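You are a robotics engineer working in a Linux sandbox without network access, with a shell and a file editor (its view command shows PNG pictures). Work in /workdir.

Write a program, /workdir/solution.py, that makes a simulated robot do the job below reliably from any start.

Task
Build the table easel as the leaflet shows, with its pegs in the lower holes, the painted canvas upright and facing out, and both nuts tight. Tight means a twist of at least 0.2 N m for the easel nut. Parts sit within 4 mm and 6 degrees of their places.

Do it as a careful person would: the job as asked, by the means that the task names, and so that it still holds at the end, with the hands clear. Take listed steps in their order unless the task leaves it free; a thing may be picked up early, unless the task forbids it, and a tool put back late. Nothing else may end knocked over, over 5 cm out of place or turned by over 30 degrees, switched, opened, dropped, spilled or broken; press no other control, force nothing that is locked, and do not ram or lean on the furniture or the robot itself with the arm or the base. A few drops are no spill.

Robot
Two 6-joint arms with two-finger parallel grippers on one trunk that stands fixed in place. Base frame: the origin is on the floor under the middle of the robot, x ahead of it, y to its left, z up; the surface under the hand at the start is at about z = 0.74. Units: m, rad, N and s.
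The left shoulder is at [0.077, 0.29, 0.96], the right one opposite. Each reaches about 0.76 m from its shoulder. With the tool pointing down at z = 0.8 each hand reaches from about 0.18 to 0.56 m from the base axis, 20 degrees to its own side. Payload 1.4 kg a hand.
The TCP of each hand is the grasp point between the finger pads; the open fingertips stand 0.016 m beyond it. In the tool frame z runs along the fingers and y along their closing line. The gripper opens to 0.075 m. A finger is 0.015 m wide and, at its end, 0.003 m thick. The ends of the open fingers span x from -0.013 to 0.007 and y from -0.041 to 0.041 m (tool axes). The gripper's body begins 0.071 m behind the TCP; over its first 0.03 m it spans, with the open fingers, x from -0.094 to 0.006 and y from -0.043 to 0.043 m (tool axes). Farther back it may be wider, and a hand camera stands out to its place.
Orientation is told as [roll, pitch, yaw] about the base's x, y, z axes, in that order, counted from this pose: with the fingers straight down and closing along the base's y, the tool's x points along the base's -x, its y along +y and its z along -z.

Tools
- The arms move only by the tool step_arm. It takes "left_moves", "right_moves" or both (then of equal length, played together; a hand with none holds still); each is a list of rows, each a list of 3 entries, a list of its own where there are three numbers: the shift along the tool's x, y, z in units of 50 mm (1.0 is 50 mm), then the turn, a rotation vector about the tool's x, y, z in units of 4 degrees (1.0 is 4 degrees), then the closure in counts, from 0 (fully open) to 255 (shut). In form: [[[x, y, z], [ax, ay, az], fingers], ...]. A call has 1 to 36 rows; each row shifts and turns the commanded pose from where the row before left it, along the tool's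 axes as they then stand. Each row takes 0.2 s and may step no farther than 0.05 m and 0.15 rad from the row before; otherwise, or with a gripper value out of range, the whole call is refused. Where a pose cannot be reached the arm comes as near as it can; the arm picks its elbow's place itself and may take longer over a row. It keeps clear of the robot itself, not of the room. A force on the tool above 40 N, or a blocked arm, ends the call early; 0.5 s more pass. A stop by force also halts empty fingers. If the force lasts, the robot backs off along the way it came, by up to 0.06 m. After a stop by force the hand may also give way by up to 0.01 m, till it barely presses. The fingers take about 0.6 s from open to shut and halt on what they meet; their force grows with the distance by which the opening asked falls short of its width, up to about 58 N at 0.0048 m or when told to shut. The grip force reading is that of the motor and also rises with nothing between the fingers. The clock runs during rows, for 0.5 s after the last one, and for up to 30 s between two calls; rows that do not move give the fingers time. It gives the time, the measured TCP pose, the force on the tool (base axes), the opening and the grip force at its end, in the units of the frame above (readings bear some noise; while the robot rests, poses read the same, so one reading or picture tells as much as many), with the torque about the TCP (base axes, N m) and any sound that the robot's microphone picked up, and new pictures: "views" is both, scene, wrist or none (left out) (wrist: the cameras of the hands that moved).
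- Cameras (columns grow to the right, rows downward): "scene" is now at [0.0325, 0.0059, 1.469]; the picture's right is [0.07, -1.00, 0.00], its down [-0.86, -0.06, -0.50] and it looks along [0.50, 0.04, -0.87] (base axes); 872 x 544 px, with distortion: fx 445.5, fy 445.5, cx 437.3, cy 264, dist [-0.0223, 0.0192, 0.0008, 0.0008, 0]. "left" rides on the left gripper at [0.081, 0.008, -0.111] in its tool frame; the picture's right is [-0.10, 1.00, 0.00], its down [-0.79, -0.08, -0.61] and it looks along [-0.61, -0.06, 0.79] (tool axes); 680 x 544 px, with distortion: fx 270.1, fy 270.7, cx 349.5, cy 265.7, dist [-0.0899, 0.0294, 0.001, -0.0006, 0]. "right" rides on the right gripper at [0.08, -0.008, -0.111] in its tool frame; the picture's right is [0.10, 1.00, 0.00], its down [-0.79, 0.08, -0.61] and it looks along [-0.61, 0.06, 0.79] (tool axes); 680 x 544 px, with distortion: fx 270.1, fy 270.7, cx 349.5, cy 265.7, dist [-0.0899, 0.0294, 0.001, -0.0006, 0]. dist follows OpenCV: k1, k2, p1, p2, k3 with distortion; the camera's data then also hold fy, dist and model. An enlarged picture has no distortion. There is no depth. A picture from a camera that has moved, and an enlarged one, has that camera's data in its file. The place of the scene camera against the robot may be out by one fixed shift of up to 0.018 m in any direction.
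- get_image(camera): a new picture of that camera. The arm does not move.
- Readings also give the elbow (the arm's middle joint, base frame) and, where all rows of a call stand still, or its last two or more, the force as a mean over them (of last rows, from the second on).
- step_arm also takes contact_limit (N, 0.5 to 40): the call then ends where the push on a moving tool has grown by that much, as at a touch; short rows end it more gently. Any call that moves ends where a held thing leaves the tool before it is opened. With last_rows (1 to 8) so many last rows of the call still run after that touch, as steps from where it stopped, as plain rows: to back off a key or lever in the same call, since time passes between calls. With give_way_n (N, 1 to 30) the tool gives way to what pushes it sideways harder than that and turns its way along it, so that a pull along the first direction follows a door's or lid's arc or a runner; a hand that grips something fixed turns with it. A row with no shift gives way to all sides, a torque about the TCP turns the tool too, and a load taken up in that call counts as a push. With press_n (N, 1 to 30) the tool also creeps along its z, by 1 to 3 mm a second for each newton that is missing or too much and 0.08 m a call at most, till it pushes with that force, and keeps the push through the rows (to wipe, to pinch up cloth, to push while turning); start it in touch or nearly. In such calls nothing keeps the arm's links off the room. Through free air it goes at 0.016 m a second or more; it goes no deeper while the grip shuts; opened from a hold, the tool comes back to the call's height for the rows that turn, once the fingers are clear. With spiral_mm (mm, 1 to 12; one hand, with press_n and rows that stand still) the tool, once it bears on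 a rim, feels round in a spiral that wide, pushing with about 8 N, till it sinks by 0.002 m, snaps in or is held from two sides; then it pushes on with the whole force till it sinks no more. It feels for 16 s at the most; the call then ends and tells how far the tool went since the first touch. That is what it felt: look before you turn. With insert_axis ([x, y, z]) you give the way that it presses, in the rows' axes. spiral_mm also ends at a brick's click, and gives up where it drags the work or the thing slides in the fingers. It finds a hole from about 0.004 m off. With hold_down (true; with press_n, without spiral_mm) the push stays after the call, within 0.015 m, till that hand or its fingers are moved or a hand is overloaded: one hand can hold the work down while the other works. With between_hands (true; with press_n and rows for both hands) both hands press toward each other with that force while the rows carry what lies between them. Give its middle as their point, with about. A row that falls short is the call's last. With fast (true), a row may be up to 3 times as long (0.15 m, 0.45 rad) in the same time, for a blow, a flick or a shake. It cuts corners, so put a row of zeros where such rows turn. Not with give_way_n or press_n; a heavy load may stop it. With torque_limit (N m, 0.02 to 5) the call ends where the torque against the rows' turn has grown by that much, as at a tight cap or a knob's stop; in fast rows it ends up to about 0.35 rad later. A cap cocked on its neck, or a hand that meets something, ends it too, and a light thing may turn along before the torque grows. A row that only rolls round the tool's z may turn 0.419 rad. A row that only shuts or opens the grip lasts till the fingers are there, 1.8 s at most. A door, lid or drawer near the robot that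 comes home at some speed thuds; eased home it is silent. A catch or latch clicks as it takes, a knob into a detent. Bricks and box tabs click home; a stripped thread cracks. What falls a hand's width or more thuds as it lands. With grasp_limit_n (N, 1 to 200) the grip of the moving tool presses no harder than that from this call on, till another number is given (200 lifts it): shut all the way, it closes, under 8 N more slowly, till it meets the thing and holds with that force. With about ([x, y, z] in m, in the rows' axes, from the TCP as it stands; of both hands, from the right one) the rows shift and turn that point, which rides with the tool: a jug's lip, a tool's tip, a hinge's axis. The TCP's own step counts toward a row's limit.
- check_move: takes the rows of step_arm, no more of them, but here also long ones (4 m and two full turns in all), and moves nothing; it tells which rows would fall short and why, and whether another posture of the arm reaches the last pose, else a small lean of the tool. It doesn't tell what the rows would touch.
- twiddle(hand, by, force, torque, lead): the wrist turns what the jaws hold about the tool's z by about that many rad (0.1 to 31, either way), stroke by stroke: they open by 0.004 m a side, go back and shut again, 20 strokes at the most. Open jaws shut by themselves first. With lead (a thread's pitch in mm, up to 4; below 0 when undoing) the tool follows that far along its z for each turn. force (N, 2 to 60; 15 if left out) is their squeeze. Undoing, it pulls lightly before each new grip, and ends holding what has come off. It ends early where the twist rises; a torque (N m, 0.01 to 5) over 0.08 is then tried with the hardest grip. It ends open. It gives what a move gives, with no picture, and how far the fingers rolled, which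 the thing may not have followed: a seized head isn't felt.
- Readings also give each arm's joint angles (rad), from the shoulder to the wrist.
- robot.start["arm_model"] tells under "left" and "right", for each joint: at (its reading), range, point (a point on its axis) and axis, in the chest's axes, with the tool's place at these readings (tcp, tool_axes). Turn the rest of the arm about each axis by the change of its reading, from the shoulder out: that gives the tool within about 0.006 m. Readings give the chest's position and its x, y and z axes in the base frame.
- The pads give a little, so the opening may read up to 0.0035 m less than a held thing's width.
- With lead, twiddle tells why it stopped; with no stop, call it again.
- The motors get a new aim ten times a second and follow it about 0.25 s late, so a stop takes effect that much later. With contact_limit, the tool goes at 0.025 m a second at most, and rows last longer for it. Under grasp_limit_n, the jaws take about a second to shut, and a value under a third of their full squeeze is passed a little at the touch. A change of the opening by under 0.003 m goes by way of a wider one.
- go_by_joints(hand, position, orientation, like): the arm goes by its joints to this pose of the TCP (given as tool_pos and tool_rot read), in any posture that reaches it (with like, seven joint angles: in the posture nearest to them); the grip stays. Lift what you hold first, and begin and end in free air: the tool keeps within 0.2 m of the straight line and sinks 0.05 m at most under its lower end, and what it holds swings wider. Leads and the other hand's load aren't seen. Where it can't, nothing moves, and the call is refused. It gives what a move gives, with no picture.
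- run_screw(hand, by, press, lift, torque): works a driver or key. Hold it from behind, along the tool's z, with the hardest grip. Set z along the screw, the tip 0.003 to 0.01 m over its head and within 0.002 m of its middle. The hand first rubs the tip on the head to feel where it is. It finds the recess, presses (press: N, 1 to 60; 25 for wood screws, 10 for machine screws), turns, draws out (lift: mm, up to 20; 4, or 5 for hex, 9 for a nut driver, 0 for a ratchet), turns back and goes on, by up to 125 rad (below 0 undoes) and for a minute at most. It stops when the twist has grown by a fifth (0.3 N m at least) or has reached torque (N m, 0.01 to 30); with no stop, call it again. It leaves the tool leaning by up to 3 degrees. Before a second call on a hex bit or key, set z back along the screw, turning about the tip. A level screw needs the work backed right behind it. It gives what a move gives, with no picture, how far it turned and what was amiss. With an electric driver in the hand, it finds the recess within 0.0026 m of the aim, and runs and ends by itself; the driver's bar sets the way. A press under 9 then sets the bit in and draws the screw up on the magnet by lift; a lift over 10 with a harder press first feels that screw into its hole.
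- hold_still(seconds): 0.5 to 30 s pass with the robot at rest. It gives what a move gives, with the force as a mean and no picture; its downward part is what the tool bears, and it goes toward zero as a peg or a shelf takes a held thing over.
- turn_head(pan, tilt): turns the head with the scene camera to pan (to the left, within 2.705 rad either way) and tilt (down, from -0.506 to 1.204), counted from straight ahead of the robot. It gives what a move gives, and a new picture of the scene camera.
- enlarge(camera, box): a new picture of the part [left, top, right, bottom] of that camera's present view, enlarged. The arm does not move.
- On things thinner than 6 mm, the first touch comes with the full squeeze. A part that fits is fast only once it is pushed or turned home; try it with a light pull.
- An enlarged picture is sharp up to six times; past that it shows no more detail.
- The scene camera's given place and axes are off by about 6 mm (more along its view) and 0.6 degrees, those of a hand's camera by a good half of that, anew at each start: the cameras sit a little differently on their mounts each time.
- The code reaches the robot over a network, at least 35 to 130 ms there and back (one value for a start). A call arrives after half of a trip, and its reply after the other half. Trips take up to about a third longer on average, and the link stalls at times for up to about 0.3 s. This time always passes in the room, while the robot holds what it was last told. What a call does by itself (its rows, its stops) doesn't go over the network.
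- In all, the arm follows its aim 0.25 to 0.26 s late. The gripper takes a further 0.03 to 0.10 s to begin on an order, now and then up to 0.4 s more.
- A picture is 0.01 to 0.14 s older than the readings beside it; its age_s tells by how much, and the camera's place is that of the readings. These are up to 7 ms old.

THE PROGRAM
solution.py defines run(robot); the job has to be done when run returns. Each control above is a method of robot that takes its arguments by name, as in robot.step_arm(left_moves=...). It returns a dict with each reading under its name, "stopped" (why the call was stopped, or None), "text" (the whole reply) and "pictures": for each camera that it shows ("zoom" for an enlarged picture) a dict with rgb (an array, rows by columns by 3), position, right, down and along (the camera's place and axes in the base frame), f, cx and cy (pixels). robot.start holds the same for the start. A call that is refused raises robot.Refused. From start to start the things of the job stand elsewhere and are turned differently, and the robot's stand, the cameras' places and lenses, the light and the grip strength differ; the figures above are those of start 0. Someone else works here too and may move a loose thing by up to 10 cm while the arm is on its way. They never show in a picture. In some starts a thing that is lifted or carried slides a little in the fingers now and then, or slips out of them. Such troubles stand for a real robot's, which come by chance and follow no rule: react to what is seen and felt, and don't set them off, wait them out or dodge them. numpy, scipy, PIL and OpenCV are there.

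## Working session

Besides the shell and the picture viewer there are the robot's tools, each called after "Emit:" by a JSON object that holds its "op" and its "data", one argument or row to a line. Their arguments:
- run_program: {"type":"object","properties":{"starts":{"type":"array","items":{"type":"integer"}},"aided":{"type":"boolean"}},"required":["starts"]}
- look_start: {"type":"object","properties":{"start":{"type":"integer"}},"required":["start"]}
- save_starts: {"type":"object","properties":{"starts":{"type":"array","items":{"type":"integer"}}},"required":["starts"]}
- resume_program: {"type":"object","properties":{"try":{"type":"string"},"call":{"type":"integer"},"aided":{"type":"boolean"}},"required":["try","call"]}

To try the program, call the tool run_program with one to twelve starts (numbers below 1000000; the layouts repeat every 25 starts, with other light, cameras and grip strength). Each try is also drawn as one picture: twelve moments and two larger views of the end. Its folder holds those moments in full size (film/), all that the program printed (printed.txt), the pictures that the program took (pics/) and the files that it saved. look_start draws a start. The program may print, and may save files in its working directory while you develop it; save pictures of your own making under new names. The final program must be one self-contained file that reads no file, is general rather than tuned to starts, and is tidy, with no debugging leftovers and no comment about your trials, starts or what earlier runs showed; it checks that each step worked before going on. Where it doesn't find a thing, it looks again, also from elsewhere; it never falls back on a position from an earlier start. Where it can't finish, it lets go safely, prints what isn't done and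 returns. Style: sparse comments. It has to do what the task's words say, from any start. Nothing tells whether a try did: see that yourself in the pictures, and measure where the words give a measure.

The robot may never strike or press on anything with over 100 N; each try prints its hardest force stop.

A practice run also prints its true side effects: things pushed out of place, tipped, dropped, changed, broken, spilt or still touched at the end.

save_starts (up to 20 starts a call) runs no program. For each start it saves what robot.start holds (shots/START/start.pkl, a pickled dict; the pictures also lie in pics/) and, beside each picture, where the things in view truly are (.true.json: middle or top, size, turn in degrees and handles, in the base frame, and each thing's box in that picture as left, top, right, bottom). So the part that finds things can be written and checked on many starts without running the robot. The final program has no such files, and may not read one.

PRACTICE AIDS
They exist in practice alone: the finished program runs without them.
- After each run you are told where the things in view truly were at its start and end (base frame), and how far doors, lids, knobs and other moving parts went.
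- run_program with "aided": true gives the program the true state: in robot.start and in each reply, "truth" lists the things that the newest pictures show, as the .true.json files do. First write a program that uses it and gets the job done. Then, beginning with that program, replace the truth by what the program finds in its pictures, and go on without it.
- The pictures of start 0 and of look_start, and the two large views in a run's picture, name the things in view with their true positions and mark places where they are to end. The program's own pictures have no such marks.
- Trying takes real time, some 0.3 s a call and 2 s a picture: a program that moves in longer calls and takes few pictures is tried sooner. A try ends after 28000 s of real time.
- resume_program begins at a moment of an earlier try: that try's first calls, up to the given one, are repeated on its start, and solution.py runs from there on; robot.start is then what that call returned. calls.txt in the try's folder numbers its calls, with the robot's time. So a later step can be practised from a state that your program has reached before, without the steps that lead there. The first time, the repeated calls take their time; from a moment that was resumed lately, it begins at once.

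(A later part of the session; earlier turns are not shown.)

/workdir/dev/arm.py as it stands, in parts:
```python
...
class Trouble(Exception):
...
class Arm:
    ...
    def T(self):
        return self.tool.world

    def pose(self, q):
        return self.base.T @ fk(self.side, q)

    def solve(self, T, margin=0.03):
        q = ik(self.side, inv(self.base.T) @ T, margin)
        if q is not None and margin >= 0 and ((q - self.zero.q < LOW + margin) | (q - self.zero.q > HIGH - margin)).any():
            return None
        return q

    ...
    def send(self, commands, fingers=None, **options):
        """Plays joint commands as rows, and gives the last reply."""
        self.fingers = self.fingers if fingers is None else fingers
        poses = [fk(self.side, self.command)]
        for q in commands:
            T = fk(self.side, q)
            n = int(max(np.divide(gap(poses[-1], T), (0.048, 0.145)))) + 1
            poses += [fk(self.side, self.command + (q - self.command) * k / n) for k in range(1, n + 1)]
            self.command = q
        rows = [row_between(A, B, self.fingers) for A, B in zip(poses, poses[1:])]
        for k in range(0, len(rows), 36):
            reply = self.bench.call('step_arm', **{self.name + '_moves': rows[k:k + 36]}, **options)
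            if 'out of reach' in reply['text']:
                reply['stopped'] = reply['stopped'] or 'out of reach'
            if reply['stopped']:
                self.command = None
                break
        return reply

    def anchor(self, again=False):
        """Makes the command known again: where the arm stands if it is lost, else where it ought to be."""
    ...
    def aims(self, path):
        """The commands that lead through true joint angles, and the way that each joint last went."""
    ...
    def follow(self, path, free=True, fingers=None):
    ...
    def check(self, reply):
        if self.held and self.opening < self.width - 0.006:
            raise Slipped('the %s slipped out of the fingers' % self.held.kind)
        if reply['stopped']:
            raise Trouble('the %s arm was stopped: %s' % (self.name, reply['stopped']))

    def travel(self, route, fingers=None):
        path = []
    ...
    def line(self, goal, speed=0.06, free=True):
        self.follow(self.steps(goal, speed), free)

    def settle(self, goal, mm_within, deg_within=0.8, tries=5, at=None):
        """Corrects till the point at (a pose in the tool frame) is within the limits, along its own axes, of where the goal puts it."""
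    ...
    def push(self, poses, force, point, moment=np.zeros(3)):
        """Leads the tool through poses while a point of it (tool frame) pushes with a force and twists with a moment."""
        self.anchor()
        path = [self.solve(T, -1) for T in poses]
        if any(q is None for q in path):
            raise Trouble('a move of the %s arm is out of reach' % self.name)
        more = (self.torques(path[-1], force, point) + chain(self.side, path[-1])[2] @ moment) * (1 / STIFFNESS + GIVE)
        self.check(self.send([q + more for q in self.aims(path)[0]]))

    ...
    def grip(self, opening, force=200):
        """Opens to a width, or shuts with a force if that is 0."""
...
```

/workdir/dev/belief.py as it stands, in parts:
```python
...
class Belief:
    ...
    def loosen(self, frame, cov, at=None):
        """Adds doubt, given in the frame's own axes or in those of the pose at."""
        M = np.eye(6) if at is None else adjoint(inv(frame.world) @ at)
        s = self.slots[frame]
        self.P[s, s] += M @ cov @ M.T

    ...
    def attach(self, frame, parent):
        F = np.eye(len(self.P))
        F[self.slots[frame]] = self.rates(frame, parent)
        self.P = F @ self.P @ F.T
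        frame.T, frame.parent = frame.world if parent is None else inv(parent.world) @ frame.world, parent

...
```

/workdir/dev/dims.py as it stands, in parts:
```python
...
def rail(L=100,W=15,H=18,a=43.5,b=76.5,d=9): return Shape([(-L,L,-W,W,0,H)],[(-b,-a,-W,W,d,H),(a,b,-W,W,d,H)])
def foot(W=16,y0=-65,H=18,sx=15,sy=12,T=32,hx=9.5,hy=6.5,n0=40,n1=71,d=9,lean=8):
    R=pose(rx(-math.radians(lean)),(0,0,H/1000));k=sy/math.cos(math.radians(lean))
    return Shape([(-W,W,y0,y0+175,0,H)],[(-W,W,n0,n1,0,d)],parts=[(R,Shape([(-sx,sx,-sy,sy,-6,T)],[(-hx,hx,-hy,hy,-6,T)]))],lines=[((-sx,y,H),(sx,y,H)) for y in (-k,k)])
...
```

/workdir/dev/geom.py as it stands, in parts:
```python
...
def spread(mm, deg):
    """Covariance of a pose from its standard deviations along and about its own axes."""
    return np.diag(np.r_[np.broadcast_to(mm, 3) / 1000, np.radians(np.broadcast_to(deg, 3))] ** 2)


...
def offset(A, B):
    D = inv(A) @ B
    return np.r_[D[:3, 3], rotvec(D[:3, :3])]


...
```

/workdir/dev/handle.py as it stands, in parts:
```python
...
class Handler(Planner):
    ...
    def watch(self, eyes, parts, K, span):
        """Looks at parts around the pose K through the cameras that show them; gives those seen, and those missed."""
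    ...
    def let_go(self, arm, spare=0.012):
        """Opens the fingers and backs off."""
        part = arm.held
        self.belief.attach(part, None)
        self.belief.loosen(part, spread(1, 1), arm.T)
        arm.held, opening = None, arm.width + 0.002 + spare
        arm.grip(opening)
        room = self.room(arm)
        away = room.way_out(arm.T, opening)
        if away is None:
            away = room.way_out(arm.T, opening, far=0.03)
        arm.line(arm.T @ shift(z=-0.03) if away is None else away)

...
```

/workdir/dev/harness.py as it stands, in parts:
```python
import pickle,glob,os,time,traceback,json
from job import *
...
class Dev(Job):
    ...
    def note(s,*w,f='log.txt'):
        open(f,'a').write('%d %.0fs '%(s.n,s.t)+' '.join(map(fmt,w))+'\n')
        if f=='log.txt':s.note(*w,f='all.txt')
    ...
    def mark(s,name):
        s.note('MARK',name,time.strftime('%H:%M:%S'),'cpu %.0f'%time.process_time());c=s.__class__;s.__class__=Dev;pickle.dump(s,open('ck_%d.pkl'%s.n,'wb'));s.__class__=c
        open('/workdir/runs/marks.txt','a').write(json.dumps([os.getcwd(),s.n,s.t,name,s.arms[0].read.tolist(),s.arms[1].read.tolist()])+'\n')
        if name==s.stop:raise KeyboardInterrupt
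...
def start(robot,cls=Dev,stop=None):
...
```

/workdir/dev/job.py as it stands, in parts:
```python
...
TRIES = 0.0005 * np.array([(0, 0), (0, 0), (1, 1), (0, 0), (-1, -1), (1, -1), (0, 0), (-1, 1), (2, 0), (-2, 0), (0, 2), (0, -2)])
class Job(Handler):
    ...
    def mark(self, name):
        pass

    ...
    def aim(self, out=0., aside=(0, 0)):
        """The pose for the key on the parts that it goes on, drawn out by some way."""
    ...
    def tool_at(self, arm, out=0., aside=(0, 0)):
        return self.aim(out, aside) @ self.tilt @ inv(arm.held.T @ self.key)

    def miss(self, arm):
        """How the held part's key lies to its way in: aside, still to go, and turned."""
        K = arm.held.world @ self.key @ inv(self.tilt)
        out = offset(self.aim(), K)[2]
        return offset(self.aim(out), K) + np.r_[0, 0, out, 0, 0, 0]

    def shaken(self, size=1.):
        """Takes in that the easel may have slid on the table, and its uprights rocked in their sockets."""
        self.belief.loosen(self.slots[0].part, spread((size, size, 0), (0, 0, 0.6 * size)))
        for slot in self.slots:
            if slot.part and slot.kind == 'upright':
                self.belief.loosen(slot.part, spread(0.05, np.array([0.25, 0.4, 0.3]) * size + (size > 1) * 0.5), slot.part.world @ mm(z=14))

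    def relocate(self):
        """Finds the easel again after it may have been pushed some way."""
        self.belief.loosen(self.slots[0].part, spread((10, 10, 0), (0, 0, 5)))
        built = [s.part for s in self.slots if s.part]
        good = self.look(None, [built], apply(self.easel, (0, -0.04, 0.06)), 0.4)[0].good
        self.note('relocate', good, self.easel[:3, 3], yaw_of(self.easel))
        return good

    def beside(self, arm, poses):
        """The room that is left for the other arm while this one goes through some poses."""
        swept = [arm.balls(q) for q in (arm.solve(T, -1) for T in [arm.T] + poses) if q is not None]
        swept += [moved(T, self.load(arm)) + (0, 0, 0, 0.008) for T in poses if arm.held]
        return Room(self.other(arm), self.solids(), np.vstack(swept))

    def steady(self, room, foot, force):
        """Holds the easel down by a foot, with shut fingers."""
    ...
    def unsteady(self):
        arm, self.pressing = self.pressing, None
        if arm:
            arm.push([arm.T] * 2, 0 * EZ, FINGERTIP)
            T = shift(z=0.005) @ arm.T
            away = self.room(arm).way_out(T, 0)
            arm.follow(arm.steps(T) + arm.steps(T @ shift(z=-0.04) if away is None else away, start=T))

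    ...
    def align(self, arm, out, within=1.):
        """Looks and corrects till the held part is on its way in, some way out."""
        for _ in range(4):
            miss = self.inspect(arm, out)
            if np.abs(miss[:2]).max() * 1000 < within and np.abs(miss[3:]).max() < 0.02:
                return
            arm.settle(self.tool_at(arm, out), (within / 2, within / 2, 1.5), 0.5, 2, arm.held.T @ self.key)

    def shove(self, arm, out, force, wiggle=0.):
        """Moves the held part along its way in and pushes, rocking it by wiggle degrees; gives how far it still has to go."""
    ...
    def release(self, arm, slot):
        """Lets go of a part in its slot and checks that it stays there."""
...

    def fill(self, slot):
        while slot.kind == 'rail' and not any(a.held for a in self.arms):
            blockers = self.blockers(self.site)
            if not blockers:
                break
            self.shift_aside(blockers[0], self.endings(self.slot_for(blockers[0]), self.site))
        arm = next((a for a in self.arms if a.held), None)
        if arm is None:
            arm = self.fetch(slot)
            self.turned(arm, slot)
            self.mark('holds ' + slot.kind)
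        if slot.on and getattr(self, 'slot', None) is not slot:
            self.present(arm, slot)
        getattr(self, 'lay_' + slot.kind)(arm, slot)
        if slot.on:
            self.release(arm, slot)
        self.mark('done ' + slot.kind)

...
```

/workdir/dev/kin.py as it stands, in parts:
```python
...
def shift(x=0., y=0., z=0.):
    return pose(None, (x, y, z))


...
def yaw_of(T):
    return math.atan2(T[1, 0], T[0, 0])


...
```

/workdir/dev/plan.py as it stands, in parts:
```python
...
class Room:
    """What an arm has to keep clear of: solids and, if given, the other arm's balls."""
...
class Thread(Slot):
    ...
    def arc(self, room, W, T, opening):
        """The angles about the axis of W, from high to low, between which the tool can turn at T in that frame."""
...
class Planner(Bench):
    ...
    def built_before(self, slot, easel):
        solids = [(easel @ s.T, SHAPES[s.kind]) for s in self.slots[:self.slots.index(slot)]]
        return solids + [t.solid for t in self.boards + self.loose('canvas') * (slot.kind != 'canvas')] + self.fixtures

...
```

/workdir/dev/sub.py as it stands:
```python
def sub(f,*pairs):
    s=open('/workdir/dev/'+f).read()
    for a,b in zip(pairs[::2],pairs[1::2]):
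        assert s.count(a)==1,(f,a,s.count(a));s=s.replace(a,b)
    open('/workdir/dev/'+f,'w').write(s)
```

```bash
cd /workdir/runs; cat 032_start4/log.txt | cut -c1-200 | tail -75; cat /workdir/dev/kin.py
```

```text
734 1266s RESUMED /workdir/runs/031_start4 734
735 1266s anchor left [1.0, -3.0, 7.0, -4.0, 2.0, 3.0] [-0.3, 0.22, 0.08, -1.05, -0.43, -0.28]
741 1272s peek 3 0 [58.1  1.  13.6] [-0.2 -0.0 0.4|-0.1 0.5 -0.3]
742 1272s peek 2 1 [58.5  1.  13.7] [-0.1 -0.0 0.5|0.0 0.5 -0.3]
747 1278s hard xyz [ 0.9 -0.8  0.2] yaw -68.7 lag [-0.03, -0.33, -0.11, 0.01, 0.0, 0.02] M -0.02 F [-0.9  0.7  0.5] w 25.1 50.2
748 1279s undo xyz [-0.4 -0.5  0.4] yaw -66.9 lag [-0.07, -1.22, 0.51, 0.14, 0.05, 0.14] M -0.11 F [ 3.4 -0.1  0.4] w 25.1 49.7
749 1280s undo xyz [-0.4 -1.  -0.1] yaw -64.7 lag [0.02, 0.93, -0.98, 0.12, 0.05, 0.15] M -0.13 F [-0.6  1.1  1.5] w 25.1 50.2
750 1281s undo xyz [-0.1 -1.1  0.4] yaw -62.2 lag [-0.0, -0.26, -0.88, 0.12, 0.03, 0.12] M -0.08 F [-0.5  1.5 -1.4] w 25.1 50
751 1282s undo xyz [ 0.3 -0.9  0.2] yaw -60.0 lag [-0.11, -0.25, -1.01, 0.14, 0.06, 0.14] M -0.05 F [-0.6 -0.1 -1.5] w 25.1 49.4
752 1283s undo xyz [ 0.3 -0.7 -0.4] yaw -57.8 lag [-0.21, 1.02, -1.34, 0.18, 0.08, 0.14] M -0.04 F [-1.9  1.1 -0.1] w 25.1 50.1
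753 1284s undo xyz [ 0.6 -1.1 -0.1] yaw -55.5 lag [-0.14, 0.68, -0.7, 0.12, 0.06, 0.15] M -0.05 F [-1.4  1.6  0.3] w 25.1 50.5
754 1286s undo xyz [ 0.4 -1.   0.4] yaw -53.3 lag [-0.19, -0.29, -0.92, 0.14, 0.08, 0.16] M -0.10 F [-1.1  0.8 -1.7] w 25.1 49.8
755 1287s undo xyz [ 0.5 -0.8 -0. ] yaw -50.9 lag [-0.14, 0.82, -0.91, 0.14, 0.05, 0.15] M -0.04 F [-2.   2.2 -0.1] w 25.1 50
756 1288s undo xyz [ 0.7 -0.5 -0. ] yaw -48.4 lag [-0.24, 0.84, -0.94, 0.13, 0.06, 0.13] M -0.06 F [-2.2  1.6  0.2] w 25.1 49.9
757 1289s undo xyz [ 0.6 -0.5 -0.1] yaw -46.1 lag [-0.16, 0.9, -1.06, 0.14, 0.04, 0.12] M -0.04 F [-1.2  1.1 -0.5] w 25.1 49.6
758 1290s undo xyz [ 0.5 -0.8 -0.1] yaw -43.9 lag [-0.12, 0.82, -0.93, 0.13, 0.04, 0.13] M -0.04 F [-2.   1.3 -0.2] w 25.1 49.8
759 1291s undo xyz [ 0.5 -0.7  0. ] yaw -41.5 lag [-0.07, 0.82, -0.89, 0.13, 0.02, 0.12] M -0.06 F [-2.3  2.2 -0.6] w 25.1 49.3
760 1292s undo xyz [ 0.7 -0.2 -0.2] yaw -39.5 lag [-0.37, 1.09, -1.41, 0.19, 0.09, 0.16] M -0.08 F [-1.9  1.4  0.4] w 25.1 50.1
761 1294s undone xyz [ 0.6  0.5 -0.2] yaw -0.1 lag [-0.25, 0.83, -0.97, 0.1, 0.02, 0.11] M -0.04 F [-2.2  1.8 -2.2] w 25.1 49.9
763 1296s grip xyz [0.6 0.4 0. ] yaw -0.1 lag [-0.05, -0.23, -0.0, 0.01, 0.0, 0.04] M -0.00 F [ 0.5  1.1 -0.4] w 25.1 50.5
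764 1307s STOPPED step_arm stopped in row 32 (left hand): the torque grew by the amount asked; the commanded pose is now the measured one
764 1307s limit xyz [3.3 3.6 2.2] yaw -68.2 lag [0.0, 0.0, 0.0, 0.0, 0.0, 0.0] M -0.00 F [0.4 0.2 0.5] w 25.1 49.7
767 1310s rest xyz [-1.6  1.1  0. ] yaw -69.7 lag [0.04, -0.27, -0.07, 0.01, -0.0, 0.02] M -0.03 F [-0.4 -0.4 -0.7] w 25.1 49.9
768 1312s undo xyz [-0.2 -0.9  1. ] yaw -65.1 lag [-0.43, -1.8, -0.18, 0.01, 0.17, 0.26] M -0.11 F [-0.3 -0.1 -1.2] w 25.1 49.6
769 1315s undone xyz [0.  1.  0.2] yaw -0.0 lag [-0.29, 0.9, -0.91, 0.07, 0.04, 0.1] M -0.07 F [-1.9  2.  -2.3] w 25.1 50.3
771 1317s grip xyz [0.  0.9 0.2] yaw -0.0 lag [-0.11, -0.24, -0.06, 0.01, 0.0, 0.02] M -0.02 F [-0.7  1.  -1.8] w 25.1 26.6
772 1320s STOPPED step_arm stopped in row 11 (left hand): the torque grew by the amount asked; the commanded pose is now the measured one
772 1320s limit xyz [3.7 2.6 1.9] yaw -70.9 lag [0.0, 0.0, 0.0, 0.0, 0.0, 0.0] M -0.02 F [-0.6 -0.4 -0.4] w 25.1 26.3
775 1323s rest xyz [-0.7  0.7 -0.1] yaw -72.1 lag [-0.03, -0.29, -0.08, 0.01, -0.0, 0.02] M -0.02 F [-0.5  0.3 -0.5] w 25.1 48.6
776 1325s undo xyz [-0.6  0.3  0.8] yaw -67.2 lag [-0.45, -1.21, 0.64, -0.07, 0.14, 0.21] M -0.12 F [ 2.8 -1.6  0.8] w 25.1 48.6
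777 1328s undone xyz [0.2 1.4 0.3] yaw -0.4 lag [-0.33, 1.64, -2.17, 0.21, 0.04, 0.15] M -0.06 F [-1.6  2.2 -0.9] w 25.1 48.4
778 1339s STOPPED step_arm stopped in row 32 (left hand): the torque grew by the amount asked; the commanded pose is now the measured one
778 1339s limit xyz [3.  3.9 2.4] yaw -69.3 lag [0.0, 0.0, 0.0, 0.0, 0.0, 0.0] M 0.01 F [ 0.3 -0.7  0.6] w 25.1 49.1
780 1341s tau 0.15 xyz [-1.  -0.   0.2] yaw -70.6 lag [-0.49, 0.96, -0.94, -0.05, 0.06, 0.06] M -0.05 F [-2.   1.1 -1.6] w 25.1 48.4
781 1342s tau 0.15 xyz [-1.2 -0.1  0.3] yaw -71.4 lag [0.42, 1.08, -0.15, -0.12, -0.18, -0.13] M 0.13 F [-0.2  0.1  0. ] w 25.1 48.5
782 1344s tau 0.15 xyz [-1.2 -0.2  0.4] yaw -72.0 lag [0.52, 1.13, -0.22, -0.11, -0.21, -0.16] M 0.12 F [-1.8 -0.9 -0.5] w 25.1 48.8
783 1345s tau 0.25 xyz [-1.1 -0.4  0.4] yaw -73.1 lag [0.27, 0.97, -0.9, -0.06, -0.2, -0.15] M 0.11 F [-2.7 -0.5 -1.7] w 25.1 48.5
784 1346s tau 0.25 xyz [-1.2 -0.5  0.3] yaw -74.4 lag [0.34, 1.02, -0.16, -0.12, -0.2, -0.14] M 0.14 F [-0.8 -0.3 -0.9] w 25.1 48.9
785 1348s tau 0.25 xyz [-1.  -1.   0.4] yaw -75.6 lag [0.38, 0.8, -0.6, -0.08, -0.21, -0.15] M 0.18 F [-1.8  0.6 -2.6] w 25.1 49
786 1349s tau 0.25 xyz [-0.9 -0.7  0.7] yaw -76.8 lag [0.19, -0.24, 0.85, -0.12, -0.17, -0.15] M 0.16 F [ 0.8 -1.   1.4] w 25.1 48.6
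787 1350s tau 0.35 xyz [-1.1 -0.8  0.3] yaw -78.5 lag [0.04, 1.01, -0.32, -0.03, -0.18, -0.16] M 0.20 F [-0.7 -0.6  0. ] w 25.1 48.6
788 1351s tau 0.35 xyz [-0.8 -1.2  0.4] yaw -79.8 lag [0.19, 0.85, -0.88, 0.04, -0.23, -0.21] M 0.18 F [-2.4 -0.4 -1.1] w 25.1 48.7
789 1353s tau 0.35 xyz [-1.1 -1.4  0.5] yaw -81.4 lag [0.24, 0.83, -0.79, 0.02, -0.22, -0.19] M 0.19 F [-1.2 -0.7 -1.1] w 25.1 48.5
790 1354s tau 0.35 xyz [-1.1 -2.   0.2] yaw -82.7 lag [0.38, 0.71, -0.66, 0.02, -0.25, -0.22] M 0.23 F [-1.7 -1.2 -0.7] w 25.1 48.7
791 1355s tau 0.45 xyz [-1.6 -2.   0.2] yaw -84.5 lag [0.18, 0.88, -0.21, 0.04, -0.24, -0.25] M 0.23 F [-1.9 -0.3 -0.6] w 25.1 49.2
792 1356s tau 0.45 xyz [-2.  -2.7  0.3] yaw -86.4 lag [0.17, 0.77, -0.88, 0.03, -0.2, -0.25] M 0.20 F [-1.4 -1.2 -2. ] w 25.1 48.5
793 1358s tau 0.45 xyz [-2.1 -3.1  0.1] yaw -88.2 lag [0.22, 0.81, -1.07, 0.07, -0.19, -0.29] M 0.18 F [-1.6 -1.1 -2.8] w 25.1 48.4
794 1359s tau 0.45 xyz [-3.5 -3.6  0.1] yaw -90.1 lag [0.28, 1.02, -1.41, 0.1, -0.15, -0.31] M 0.19 F [-1.2 -0.8 -1.5] w 25.1 48.8
795 1360s tau 0.60 xyz [-4.2 -5.   0.1] yaw -92.9 lag [0.17, 0.45, -0.6, -0.03, -0.13, -0.28] M 0.22 F [-2.3 -1.6 -1.7] w 25.1 48.4
796 1362s tau 0.60 xyz [-5.5 -6.1  0.2] yaw -95.6 lag [0.34, 0.75, -1.13, 0.05, -0.1, -0.37] M 0.25 F [-2.2 -1.3 -1.8] w 25.1 48.8
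797 1363s tau 0.60 xyz [-5.7 -7.1 -0.1] yaw -97.7 lag [0.64, 0.57, -0.89, 0.05, 0.02, -0.48] M 0.26 F [-0.4 -1.6 -0.4] w 25.1 48.5
798 1364s tau 0.60 xyz [-6.5 -7.3 -0.3] yaw -99.9 lag [0.66, 0.69, -1.17, 0.07, 0.07, -0.48] M 0.30 F [-2.6 -2.  -0.9] w 25.1 49.2
799 1365s tau 0.75 xyz [-8.6 -8.5 -0.3] yaw -103.0 lag [0.61, 0.51, -1.01, -0.01, 0.11, -0.5] M 0.27 F [-1.9 -1.7 -1.1] w 25.1 49
800 1366s tau 0.75 xyz [-9.6 -8.6 -0.3] yaw -106.2 lag [0.67, 0.86, -1.61, 0.05, 0.15, -0.48] M 0.24 F [-1.2 -1.2 -2. ] w 24.8 49.1
801 1368s tau 0.75 xyz [-10.3  -8.3  -0. ] yaw -109.0 lag [0.63, 0.65, -1.18, -0.05, 0.18, -0.53] M 0.27 F [-3.  -1.8 -2.5] w 24.8 48.3
802 1369s tau 0.75 xyz [-11.5  -8.1  -0.1] yaw -111.6 lag [0.67, 0.74, -1.35, -0.06, 0.21, -0.59] M 0.30 F [-2.8 -1.2 -1.7] w 24.8 48.5
803 1370s tau 0.90 xyz [-13.5  -9.1   0.1] yaw -114.5 lag [0.66, 0.85, -1.64, -0.08, 0.24, -0.67] M 0.31 F [-2.3 -2.6 -0.6] w 24.8 48.4
804 1372s tau 0.90 xyz [-15.   -9.4   0.2] yaw -117.6 lag [0.78, 0.98, -1.84, -0.1, 0.29, -0.63] M 0.33 F [-2.2 -1.8 -1.3] w 24.8 48.3
805 1373s tau 0.90 xyz [-15.9  -9.3   0.3] yaw -120.4 lag [0.76, 0.84, -1.65, -0.16, 0.34, -0.68] M 0.31 F [-2.7 -1.7 -1. ] w 24.8 48.5
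806 1374s tau 0.90 xyz [-17.   -9.    0.3] yaw -122.8 lag [0.92, 0.99, -1.81, -0.18, 0.34, -0.74] M 0.27 F [-3.5 -1.1 -0.2] w 24.8 48.6
807 1375s tau 1.10 xyz [-19.5 -10.2   0.4] yaw -125.7 lag [0.9, 1.02, -2.08, -0.23, 0.39, -0.82] M 0.32 F [-2.8 -2.3  0.1] w 24.8 48.7
808 1377s tau 1.10 xyz [-19.2 -10.1   0.3] yaw -128.6 lag [0.99, 1.01, -2.08, -0.25, 0.39, -0.78] M 0.36 F [-3.8 -1.5  0.1] w 25.1 48.8
809 1378s tau 1.10 xyz [-18.7  -9.3   0.7] yaw -131.4 lag [0.74, 0.62, -1.49, -0.35, 0.45, -0.74] M 0.34 F [-2.4 -2.1 -0.3] w 25.1 49.1
810 1379s tau 1.10 xyz [-17.9  -8.6   0.6] yaw -134.1 lag [0.8, 0.72, -1.56, -0.35, 0.41, -0.73] M 0.32 F [-2.9 -1.3 -0.1] w 24.8 48.3
813 1381s peek 0 3 [58.5  1.  13.7] [-0.1 -0.0 0.5|0.0 0.5 -0.3]
import math
import numpy as np
import cv2

DOWN = np.diag([-1., 1., -1.])
EX, EY, EZ = np.eye(3)


def rot(v):
    return cv2.Rodrigues(np.asarray(v, float).reshape(3))[0]


def rotvec(R):
    w = np.array([R[2, 1] - R[1, 2], R[0, 2] - R[2, 0], R[1, 0] - R[0, 1]]) / 2
    s, c = math.sqrt(w @ w), (R[0, 0] + R[1, 1] + R[2, 2] - 1) / 2
    if c < -0.99:
        return cv2.Rodrigues(np.ascontiguousarray(R))[0].ravel()
    return w * (math.atan2(s, c) / s if s > 1e-9 else 1.)


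def rx(a):
    c, s = math.cos(a), math.sin(a)
    return np.array([[1, 0, 0], [0, c, -s], [0, s, c]])


def ry(a):
    c, s = math.cos(a), math.sin(a)
    return np.array([[c, 0, s], [0, 1, 0], [-s, 0, c]])


def rz(a):
    c, s = math.cos(a), math.sin(a)
    return np.array([[c, -s, 0], [s, c, 0], [0, 0, 1]])


def pose(R=None, p=(0, 0, 0)):
    T = np.eye(4)
    if R is not None:
        T[:3, :3] = R
    T[:3, 3] = p
    return T


def shift(x=0., y=0., z=0.):
    return pose(None, (x, y, z))


def inv(T):
    return pose(T[:3, :3].T, -T[:3, :3].T @ T[:3, 3])


def apply(T, P):
    return np.asarray(P, float) @ T[:3, :3].T + T[:3, 3]


def unit(v):
    v = np.asarray(v, float)
    return v / np.linalg.norm(v)


def wrap(a):
    return (a + np.pi) % (2 * np.pi) - np.pi


def yaw_of(T):
    return math.atan2(T[1, 0], T[0, 0])


def gap(A, B):
    return np.linalg.norm(A[:3, 3] - B[:3, 3]), np.linalg.norm(rotvec(A[:3, :3].T @ B[:3, :3]))


def blend(A, B, t):
    return pose(A[:3, :3] @ rot(t * rotvec(A[:3, :3].T @ B[:3, :3])), A[:3, 3] + t * (B[:3, 3] - A[:3, 3]))


SIDE = {'left': 1, 'right': -1}
UPPER, FORE, FORE_UP, WRIST, HAND, CRANK = 0.264, 0.245, 0.06, 0.074, 0.1663, 0.044
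LOW = np.array([-2.55, -1.535, -1.535, -3.106, -1.535, -2.059])
HIGH = np.array([2.55, 2.059, 1.483, -0.035, 1.535, 2.059])


def chain(side, q):
    """Tool pose, a point on each joint's axis, and the axes."""
    R1 = rz(q[0])
    p1 = np.array([0.06, 0.3 * side, 0.92])
    p2 = p1 + R1 @ (0.02, 0, 0.04)
    R2 = R1 @ ry(q[1])
    p3 = p2 + R2[:, 2] * UPPER
    R3 = R2 @ ry(q[2])
    p4 = p3 + R3 @ (FORE, 0, FORE_UP)
    R4 = R3 @ ry(q[3])
    p5 = p4 - R4[:, 2] * WRIST
    R6 = R4 @ rx(q[4]) @ rz(q[5])
    T = pose(R6 @ DOWN, p5 - R6 @ (CRANK, 0, HAND))
    return T, np.array([p1, p2, p3, p4, p5, p5]), np.array([EZ, R1[:, 1], R1[:, 1], R1[:, 1], R4[:, 0], R6[:, 2]])


def fk(side, q):
    return chain(side, q)[0]


def jacobian(side, q):
    T, P, A = chain(side, q)
    return np.vstack([np.cross(A, T[:3, 3] - P).T, A.T])


def ik(side, T, margin=0.):
    """Elbow-up joint angles for a tool pose, or None."""
    R = T[:3, :3] @ DOWN
    w = T[:3, 3] + R @ (CRANK, 0, HAND) - (0.06, 0.3 * side, 0.96)
    q1 = math.atan2(w[1], w[0])
    M = rz(-q1) @ R
    q5 = -math.asin(max(-1., min(1., M[1, 2])))
    pitch = math.atan2(M[0, 2], M[2, 2])
    q6 = math.atan2(M[1, 0], M[1, 1])
    r = math.hypot(w[0], w[1]) - 0.02 + WRIST * math.sin(pitch)
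    z = w[2] + WRIST * math.cos(pitch)
    fore = math.hypot(FORE, FORE_UP)
    c = (r * r + z * z - UPPER ** 2 - fore ** 2) / (2 * UPPER * fore)
    if abs(c) > 1 or (margin > 0 and c > math.cos(min(0.45, 6 * margin))):
        return None
    bend = math.acos(c)
    q2 = math.atan2(r, z) - math.atan2(fore * math.sin(bend), UPPER + fore * c)
    q3 = bend - math.atan2(FORE, FORE_UP)
    q = np.array([q1, q2, q3, pitch - q2 - q3, q5, q6])
    if margin >= 0 and ((q < LOW + margin).any() or (q > HIGH - margin).any()):
        return None
    return q


def read_pose(reply, name):
    a = reply[name + '_tool_rot']
    return pose(rz(a[2]) @ ry(a[1]) @ rx(a[0]) @ DOWN, reply[name + '_tool_pos'])


def read_joints(reply, name):
    j, s = reply[name + '_joint angles'], SIDE[name]
    return np.array([-s * j[0], j[1], j[3] - np.pi / 2, j[4] - np.pi / 2, s * (j[5] - np.pi / 2), s * j[6]])


def euler_of(T):
    R = T[:3, :3] @ DOWN
    return [math.atan2(R[2, 1], R[2, 2]), -math.asin(max(-1., min(1., R[2, 0]))), math.atan2(R[1, 0], R[0, 0])]


def row_between(A, B, fingers):
    D = inv(A) @ B
    return [(D[:3, 3] / 0.05).tolist(), (rotvec(D[:3, :3]) / math.radians(4)).tolist(), int(fingers)]
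```

```bash
cd /workdir/dev; free -m; cat /sys/fs/cgroup/memory.max 2>/dev/null; nproc; cat sub.py
python - <<'E'
from sub import sub
sub('arm.py', """            if reply['stopped']:
                self.command = None
                break
""", """            if reply['stopped']:
                for arm in self.bench.arms:
                    arm.command = None
                break
""")
sub('job.py', """    def fill(self, slot):""", '''    def stroke(self, arm, start, end, out, sink=0.):
        """Tool poses that turn around a stud from one angle to another."""
        n = int(abs(end - start) / 0.13) + 1
        return [self.aim(out - sink * k / n) @ pose(rz(start + (end - start) * k / n)) @ self.hold for k in range(1, n + 1)]

    def angle(self, arm):
        return (yaw_of(inv(self.aim()) @ arm.T @ inv(self.hold)) - 1) % -(2 * np.pi) + 1

    def height(self, nut, eyes):
        """How far a nut is seen to stand above the head rail."""
        head = self.slots[9].part
        self.shaken(0.7)
        self.belief.loosen(nut, spread((0.2, 0.2, 1), (0.5, 0.5, 0)))
        seen, missed = self.watch(eyes, [nut, head, self.slot.on[0].part], nut.world, 0.07)
        if missed:
            self.relocate()
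            seen, missed = self.watch(eyes, [nut, head, self.slot.on[0].part], nut.world, 0.07)
        self.note('height', (inv(head.world) @ nut.world)[:3, 3] * 1000, offset(self.aim(), nut.world)[:3] * 1000, len(seen), len(missed))
        return (inv(head.world) @ nut.world)[2, 3] - head.shape.high[2] if seen >= {nut, head} else None

    def start_nut(self, arm, span):
        """Sets the nut on its stud and turns it, till a light pull shows that the thread has taken."""
        nut, mouth = arm.held, self.slot.mouth
        for aside in TRIES[1:]:
            arm.line(self.tool_at(arm, mouth + 0.005), 0.03)
            self.shaken(0.7)
            self.align(arm, mouth + 0.005, 0.9)
            self.hold = inv(nut.T)
            arm.settle(self.tool_at(arm, mouth + 0.002, aside), (0.4, 0.4, 1.5), 0.5, 4, nut.T)
            arm.line(self.tool_at(arm, mouth - 0.001, aside), 0.015, False)
            out = self.shove(arm, mouth - 0.0005, 1.5)
            if out < mouth - 0.003:
                continue
            arm.push(self.stroke(arm, 0, -span, out, 0.0005), -1.5 * self.aim()[:3, 2], nut.T[:3, 3])
            arm.line(self.stroke(arm, -span, -span, mouth + 0.0035)[0], 0.015, False)
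            self.belief.loosen(self.slot.on[0].part, spread((0, 0, 1.5), 0))
            self.belief.loosen(self.slots[9].part, spread((0.5, 0.5, 1.5), 0.7))
            height = self.height(nut, self.eyes)
            self.note('pulled', self.miss(arm), arm.force)
            if height is not None and height < mouth + 0.0008:
                arm.push(self.stroke(arm, -span, -span, out) * 3, -1.5 * self.aim()[:3, 2], nut.T[:3, 3])
                return
            arm.follow([arm.solve(T, -1) for T in self.stroke(arm, -span, 0, mouth + 0.005)])
        raise Trouble('the nut does not take the thread')

    def regrip(self, arm, nut, angle, force):
        """Opens, turns the hand back around the nut and grips it again; gives the nut's height."""
        arm.grip(0.037)
        out = max(0, offset(self.aim(), nut.world)[2])
        arm.follow([arm.solve(T, -1) for T in self.stroke(arm, self.angle(arm), angle, out)])
        height = self.height(nut, [arm])
        arm.settle(self.stroke(arm, angle, angle, offset(self.aim(), nut.world)[2])[0], 1, 1, 2, inv(self.hold))
        arm.grip(0, force)
        if not 0.021 < arm.opening < 0.029:
            raise Trouble('the fingers missed the nut')
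        return height

    def run_down(self, arm, nut, span):
        for _ in range(int(4 + 55 / span)):
            height = self.regrip(arm, nut, 0, 28)
            path = [arm.solve(T, -1) for T in self.stroke(arm, 0, -span, offset(self.aim(), nut.world)[2], 0.00017 * span)]
            arm.anchor()
            stopped = arm.send(arm.aims(path)[0], torque_limit=0.12)['stopped']
            nut.T = nut.T @ shift(z=0.00017 * self.angle(arm))
            self.note('stroke', self.angle(arm), arm.opening)
            if stopped and (height or 0) < 0.0015:
                return
        raise Trouble('the nut does not come down')

    def twist(self, arm, goal):
        """Turns the gripped nut harder and harder; gives the twist that it has stood."""
        axis, asked, stood = self.aim()[:3, 2], 0.2, 0
        while stood < goal and asked < 2 * goal and self.angle(arm) > -0.7:
            poses = self.stroke(arm, self.angle(arm), self.angle(arm) - 0.01, offset(self.aim(), arm.T @ inv(self.hold))[2]) * 3
            before = self.angle(arm)
            reply = arm.push(poses, 0 * EZ, (0, 0, 0), -asked * axis)
            stood = np.array(reply[arm.name + '_moment']) @ axis
            self.note('twist', asked, stood, math.degrees(self.angle(arm)), arm.force, (inv(self.aim()) @ arm.T @ inv(self.hold))[:3, 3] * 1000)
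            asked += 0.06
        return stood

    def lay_nut(self, arm, slot):
        nut = arm.held
        high, low = slot.arc(Room(arm, self.built_before(slot, self.easel)), self.aim(), inv(nut.T), 0.036)
        span = min(high - low - 0.15, 3.3)
        self.start_nut(arm, span)
        self.belief.attach(nut, slot.on[0].part)
        arm.held, nut.T = None, nut.T @ pose(rz(span))
        self.mark('started')
        self.run_down(arm, nut, span)
        self.mark('seated')
        self.tighten(arm, nut)

    def tighten(self, arm, nut):
        arm.grip(0.037)
        room = self.beside(arm, self.stroke(arm, self.angle(arm), 0, 0) + self.stroke(arm, 0, -0.9, 0))
        if not any(self.steady(room, foot.part, 20) for foot in sorted(self.slots[1:3], key=lambda f: f is not self.slot.on[0].on[0])):
            raise Trouble('the easel cannot be held down')
        for _ in range(3):
            self.regrip(arm, nut, 0, 200)
            if self.twist(arm, 0.42) >= 0.42:
                break
        else:
            raise Trouble('the nut does not get tight')
        arm.grip(0.037)
        self.back_off(arm, 0.037)
        self.unsteady()
        self.slot.part = nut

    def fill(self, slot):''',
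"""        if slot.on:
            self.release(arm, slot)""", """        if slot.on and arm.held:
            self.release(arm, slot)""")
sub('arm.py', """        self.check(self.send([q + more for q in self.aims(path)[0]]))""", """        return self.check(self.send([q + more for q in self.aims(path)[0]]))""",
"""            raise Trouble('the %s arm was stopped: %s' % (self.name, reply['stopped']))
""", """            raise Trouble('the %s arm was stopped: %s' % (self.name, reply['stopped']))
        return reply
""")
sub('handle.py', """        arm.grip(opening)
        room = self.room(arm)
""", """        arm.grip(opening)
        self.back_off(arm, opening)

    def back_off(self, arm, opening):
        room = self.room(arm)
""")
sub('harness.py', "'cpu %.0f'%time.process_time())", "'cpu %.0f rss %d'%(time.process_time(),resource.getrusage(0).ru_maxrss/1024))", "import pickle,", "import resource,pickle,")
E
cat > /workdir/solution.py <<'E'
import sys;sys.path.insert(0,'/workdir/dev')
from harness import *
def run(robot):
    start(robot)
E
python -c "import harness"
```

```text
               total        used        free      shared  buff/cache   available
Mem:            3984         255        3822          13          61        3728
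Swap:              0           0           0
2
def sub(f,*pairs):
    s=open('/workdir/dev/'+f).read()
    for a,b in zip(pairs[::2],pairs[1::2]):
        assert s.count(a)==1,(f,a,s.count(a));s=s.replace(a,b)
    open('/workdir/dev/'+f,'w').write(s)
```

Emit:
{"op": "resume_program", "data": {
  "try": "/workdir/runs/031_start4",
  "call": 589
}}

```text
start 4: the program ran to its end; ended at 1298 s after 174 calls; force stops 0; side effects: easel foot1 is still touched; picture: runs/033_start4/film.png
truly, at the start (base frame, m): easel cross rail middle [0.543, 0.031, 0.749], turned 57.0 degrees; easel foot middle [0.388, -0.153, 0.772], turned -95.0 degrees; easel upright middle [0.276, 0.332, 0.76], turned -1.0 degrees; ledge peg middle [0.313, -0.272, 0.752], turned -95.0 degrees; easel foot middle [0.383, -0.218, 0.772], turned -95.0 degrees; easel upright middle [0.326, 0.332, 0.76], turned -1.0 degrees; ledge peg middle [0.309, -0.326, 0.752], turned -95.0 degrees; easel ledge middle [0.445, 0.38, 0.764], turned 95.0 degrees; painted canvas middle [0.546, -0.261, 0.81], turned -95.0 degrees; easel head rail middle [0.582, 0.353, 0.751], turned -61.0 degrees; easel nut middle [0.489, -0.314, 0.753], turned -49.0 degrees; easel nut middle [0.429, -0.039, 0.747], turned -89.0 degrees; canvas board middle [0.428, -0.251, 0.758], turned -95.0 degrees; upright board middle [0.401, 0.331, 0.747], turned -91.0 degrees
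truly, at the end (base frame, m): easel cross rail middle [0.429, 0.09, 0.749], turned 22.0 degrees; easel foot middle [0.497, 0.077, 0.766], turned 20.0 degrees; easel upright middle [0.386, 0.033, 0.877], turned 21.0 degrees; easel foot middle [0.386, 0.033, 0.766], turned 21.0 degrees; ledge peg middle [0.394, 0.013, 0.825], turned 26.0 degrees; easel ledge middle [0.447, 0.04, 0.841], turned 22.0 degrees; painted canvas middle [0.444, 0.049, 0.909], turned 22.0 degrees; easel head rail middle [0.437, 0.067, 0.976], turned 22.0 degrees; easel nut middle [0.493, -0.315, 0.753], turned -49.0 degrees; easel nut middle [0.488, 0.099, 0.992], turned 57.0 degrees; canvas board middle [0.431, -0.251, 0.758], turned -95.0 degrees; table easel leaflet middle [0.803, 0.041, 0.873], turned -95.0 degrees; upright board middle [0.401, 0.331, 0.747], turned -91.0 degrees
%s' % (self.name, reply['stopped']))
arm.Trouble: the right arm was stopped: stopped in row 4 (right hand): the arm was blocked (hand on something outside); the commanded pose is now the measured one

end 763 1298 s sim, 609 s real
```

```bash
cd /workdir/runs/033_start4; cut -c1-170 log.txt | grep -v anchor | tail -75; grep -n -B1 -A14 -- '--- 763' replies.txt | cut -c1-200
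```

```text
589 1017s RESUMED /workdir/runs/031_start4 589
592 1018s seen [0.6 1.0 11.2|-0.0 0.2 0.2] 2 0
596 1021s seen [0.0 0.7 11.7|0.1 0.1 -0.0] 2 0
604 1030s shove 6.1 1.5 0 [-0.7 0.9 6.1|0.2 0.2 0.0] [-0.3 -0.7  0.3]
609 1036s height [61.6111  1.8805 19.2975] [ 0.134  -0.064   8.9458] 3 0
609 1036s pulled [0.1 -0.1 8.9|1.0 0.8 -140.8] [ 1.1 -0.8 -1.3]
610 1038s MARK started 21:58:19 cpu 2 rss 145
616 1046s relocate True [0.4306 0.083  0.7399] 0.3663
617 1046s height [61.896   3.3158 15.4609] [1.0555 0.5297 4.9368] 1 1
622 1057s stroke -2.464 0.0251
628 1065s relocate True [0.4309 0.0834 0.74  ] 0.371
629 1065s height [60.833   3.298  15.2232] [0.7802 0.4837 4.7879] 1 1
634 1075s stroke -2.465 0.0251
639 1082s height [59.6891  2.173  15.0624] [0.4001 0.3133 4.7183] 2 0
644 1091s stroke -2.465 0.0248
650 1099s relocate True [0.4302 0.0835 0.7399] 0.3754
651 1099s height [58.958   2.2506 14.783 ] [0.3145 0.3121 4.4658] 1 1
657 1110s stroke -2.464 0.0248
662 1118s height [59.3597  1.2627 15.351 ] [0.267  0.2282 4.9931] 2 0
665 1126s stroke -2.463 0.0248
670 1133s height [59.5992  1.0472 15.5445] [0.2858 0.2202 5.1653] 2 0
674 1142s stroke -2.46 0.0244
680 1149s relocate True [0.4301 0.0836 0.7399] 0.3748
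681 1149s height [58.9352  1.3956 14.4803] [0.231  0.2549 4.1417] 1 1
684 1158s stroke -2.46 0.0248
689 1166s height [59.6546  1.1697 15.1345] [0.2839 0.2518 4.755 ] 2 0
693 1176s stroke -2.462 0.0248
698 1183s height [60.5731  0.8106 15.1081] [0.3238 0.2314 4.701 ] 2 0
701 1191s stroke -2.466 0.0244
706 1198s height [61.1718  0.8894 14.6731] [0.3464 0.2449 4.2771] 2 0
709 1207s stroke -2.46 0.0244
714 1214s height [61.6824  0.8604 14.2844] [0.3562 0.2453 3.895 ] 2 0
719 1224s stroke -2.463 0.0248
724 1232s height [61.7224  0.8575 13.5732] [0.3478 0.25   3.1906] 2 0
729 1242s stroke -2.463 0.0248
734 1249s height [62.1002  0.978  12.9948] [0.3571 0.262  2.6293] 2 0
737 1257s stroke -2.462 0.0244
742 1265s height [62.3859  0.8812 12.4098] [0.3668 0.2543 2.0384] 2 0
745 1273s stroke -2.466 0.0251
750 1280s height [62.0342  1.45   12.0758] [0.3491 0.3104 1.7565] 2 0
753 1285s STOPPED step_arm stopped in row 4 (left hand): the torque grew by the amount asked; the commanded pose is now the measured one
753 1285s stroke -0.3695 0.0248
753 1285s MARK seated 22:07:01 cpu 9 rss 151
756 1287s steady right 1.149 [-0.0067 -0.0566  0.0321] [ 0.3536  0.6124 -0.7071]
763 1298s STOPPED step_arm stopped in row 4 (right hand): the arm was blocked (hand on something outside); the commanded pose is now the measured one
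763 1298s Traceback (most recent call last):
  File "/workdir/dev/harness.py", line 49, in start
    try:j.build()
        ~~~~~~~^^
  File "/workdir/dev/job.py", line 425, in build
    self.fill(slot)
    ~~~~~~~~~^^^^^^
  File "/workdir/dev/job.py", line 412, in fill
    getattr(self, 'lay_' + slot.kind)(arm, slot)
    ~~~~~~~~~~~~~~~~~~~~~~~~~~~~~~~~~^^^^^^^^^^^
  File "/workdir/dev/job.py", line 381, in lay_nut
    self.tighten(arm, nut)
    ~~~~~~~~~~~~^^^^^^^^^^
  File "/workdir/dev/job.py", line 386, in tighten
    if not any(self.steady(room, foot.part, 20) for foot in sorted(self.slots[1:3], key=lambda f: f is not self.slot.on[0].on[0])):
           ~~~^^^^^^^^^^^^^^^^^^^^^^^^^^^^^^^^^^^^^^^^^^^^^^^^^^^^^^^^^^^^^^^^^^^^^^^^^^^^^^^^^^^^^^^^^^^^^^^^^^^^^^^^^^^^^^^^^^^^
  File "/workdir/dev/job.py", line 386, in <genexpr>
    if not any(self.steady(room, foot.part, 20) for foot in sorted(self.slots[1:3], key=lambda f: f is not self.slot.on[0].on[0])):
               ~~~~~~~~~~~^^^^^^^^^^^^^^^^^^^^^
  File "/workdir/dev/job.py", line 140, in steady
    arm.push([T] * 2, -force * EZ, FINGERTIP)
    ~~~~~~~~^^^^^^^^^^^^^^^^^^^^^^^^^^^^^^^^^
  File "/workdir/dev/arm.py", line 225, in push
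    return self.check(self.send([q + more for q in self.aims(path)[0]]))
           ~~~~~~~~~~^^^^^^^^^^^^^^^^^^^^^^^^^^^^^^^^^^^^^^^^^^^^^^^^^^^
  File "/workdir/dev/arm.py", line 185, in check
    raise Trouble('the %s arm was stopped: %s' % (self.name, reply['stopped']))
arm.Trouble: the right arm was stopped: stopped in row 4 (right hand): the arm was blocked (hand on something outside); the commanded pose is now the measured one

763 1298s MARK failed 22:07:19 cpu 10 rss 151
3171-head pan, tilt: [-0.002, 0.949]
3172:--- 763 step_arm
3173-time_s: 1298.1
3174-left_tool_pos: [0.4757, 0.0934, 1.0125]
3175-left_tool_rot: [-0.342, -0.632, 0.487]
3176-left_wrist_force: [0.4, 0.7, -0.8]
3177-left_moment: [0.0, -0.02, 0.05]
3178-left_gripper_width: 0.0366
3179-left_grasp_force: 0.1
3180-left_joint angles: [0.496, 0.262, 0.0, 1.515, 0.705, 1.852, 0.773]
3181-left_elbow: [0.1379, 0.258, 1.2151]
3182-right_tool_pos: [0.5124, 0.0084, 0.7775]
3183-right_tool_rot: [0.035, -0.812, 1.351]
3184-right_wrist_force: [-0.1, -0.5, 2.1]
3185-right_moment: [-0.03, -0.01, 0.01]
3186-right_gripper_width: 0.0036
```

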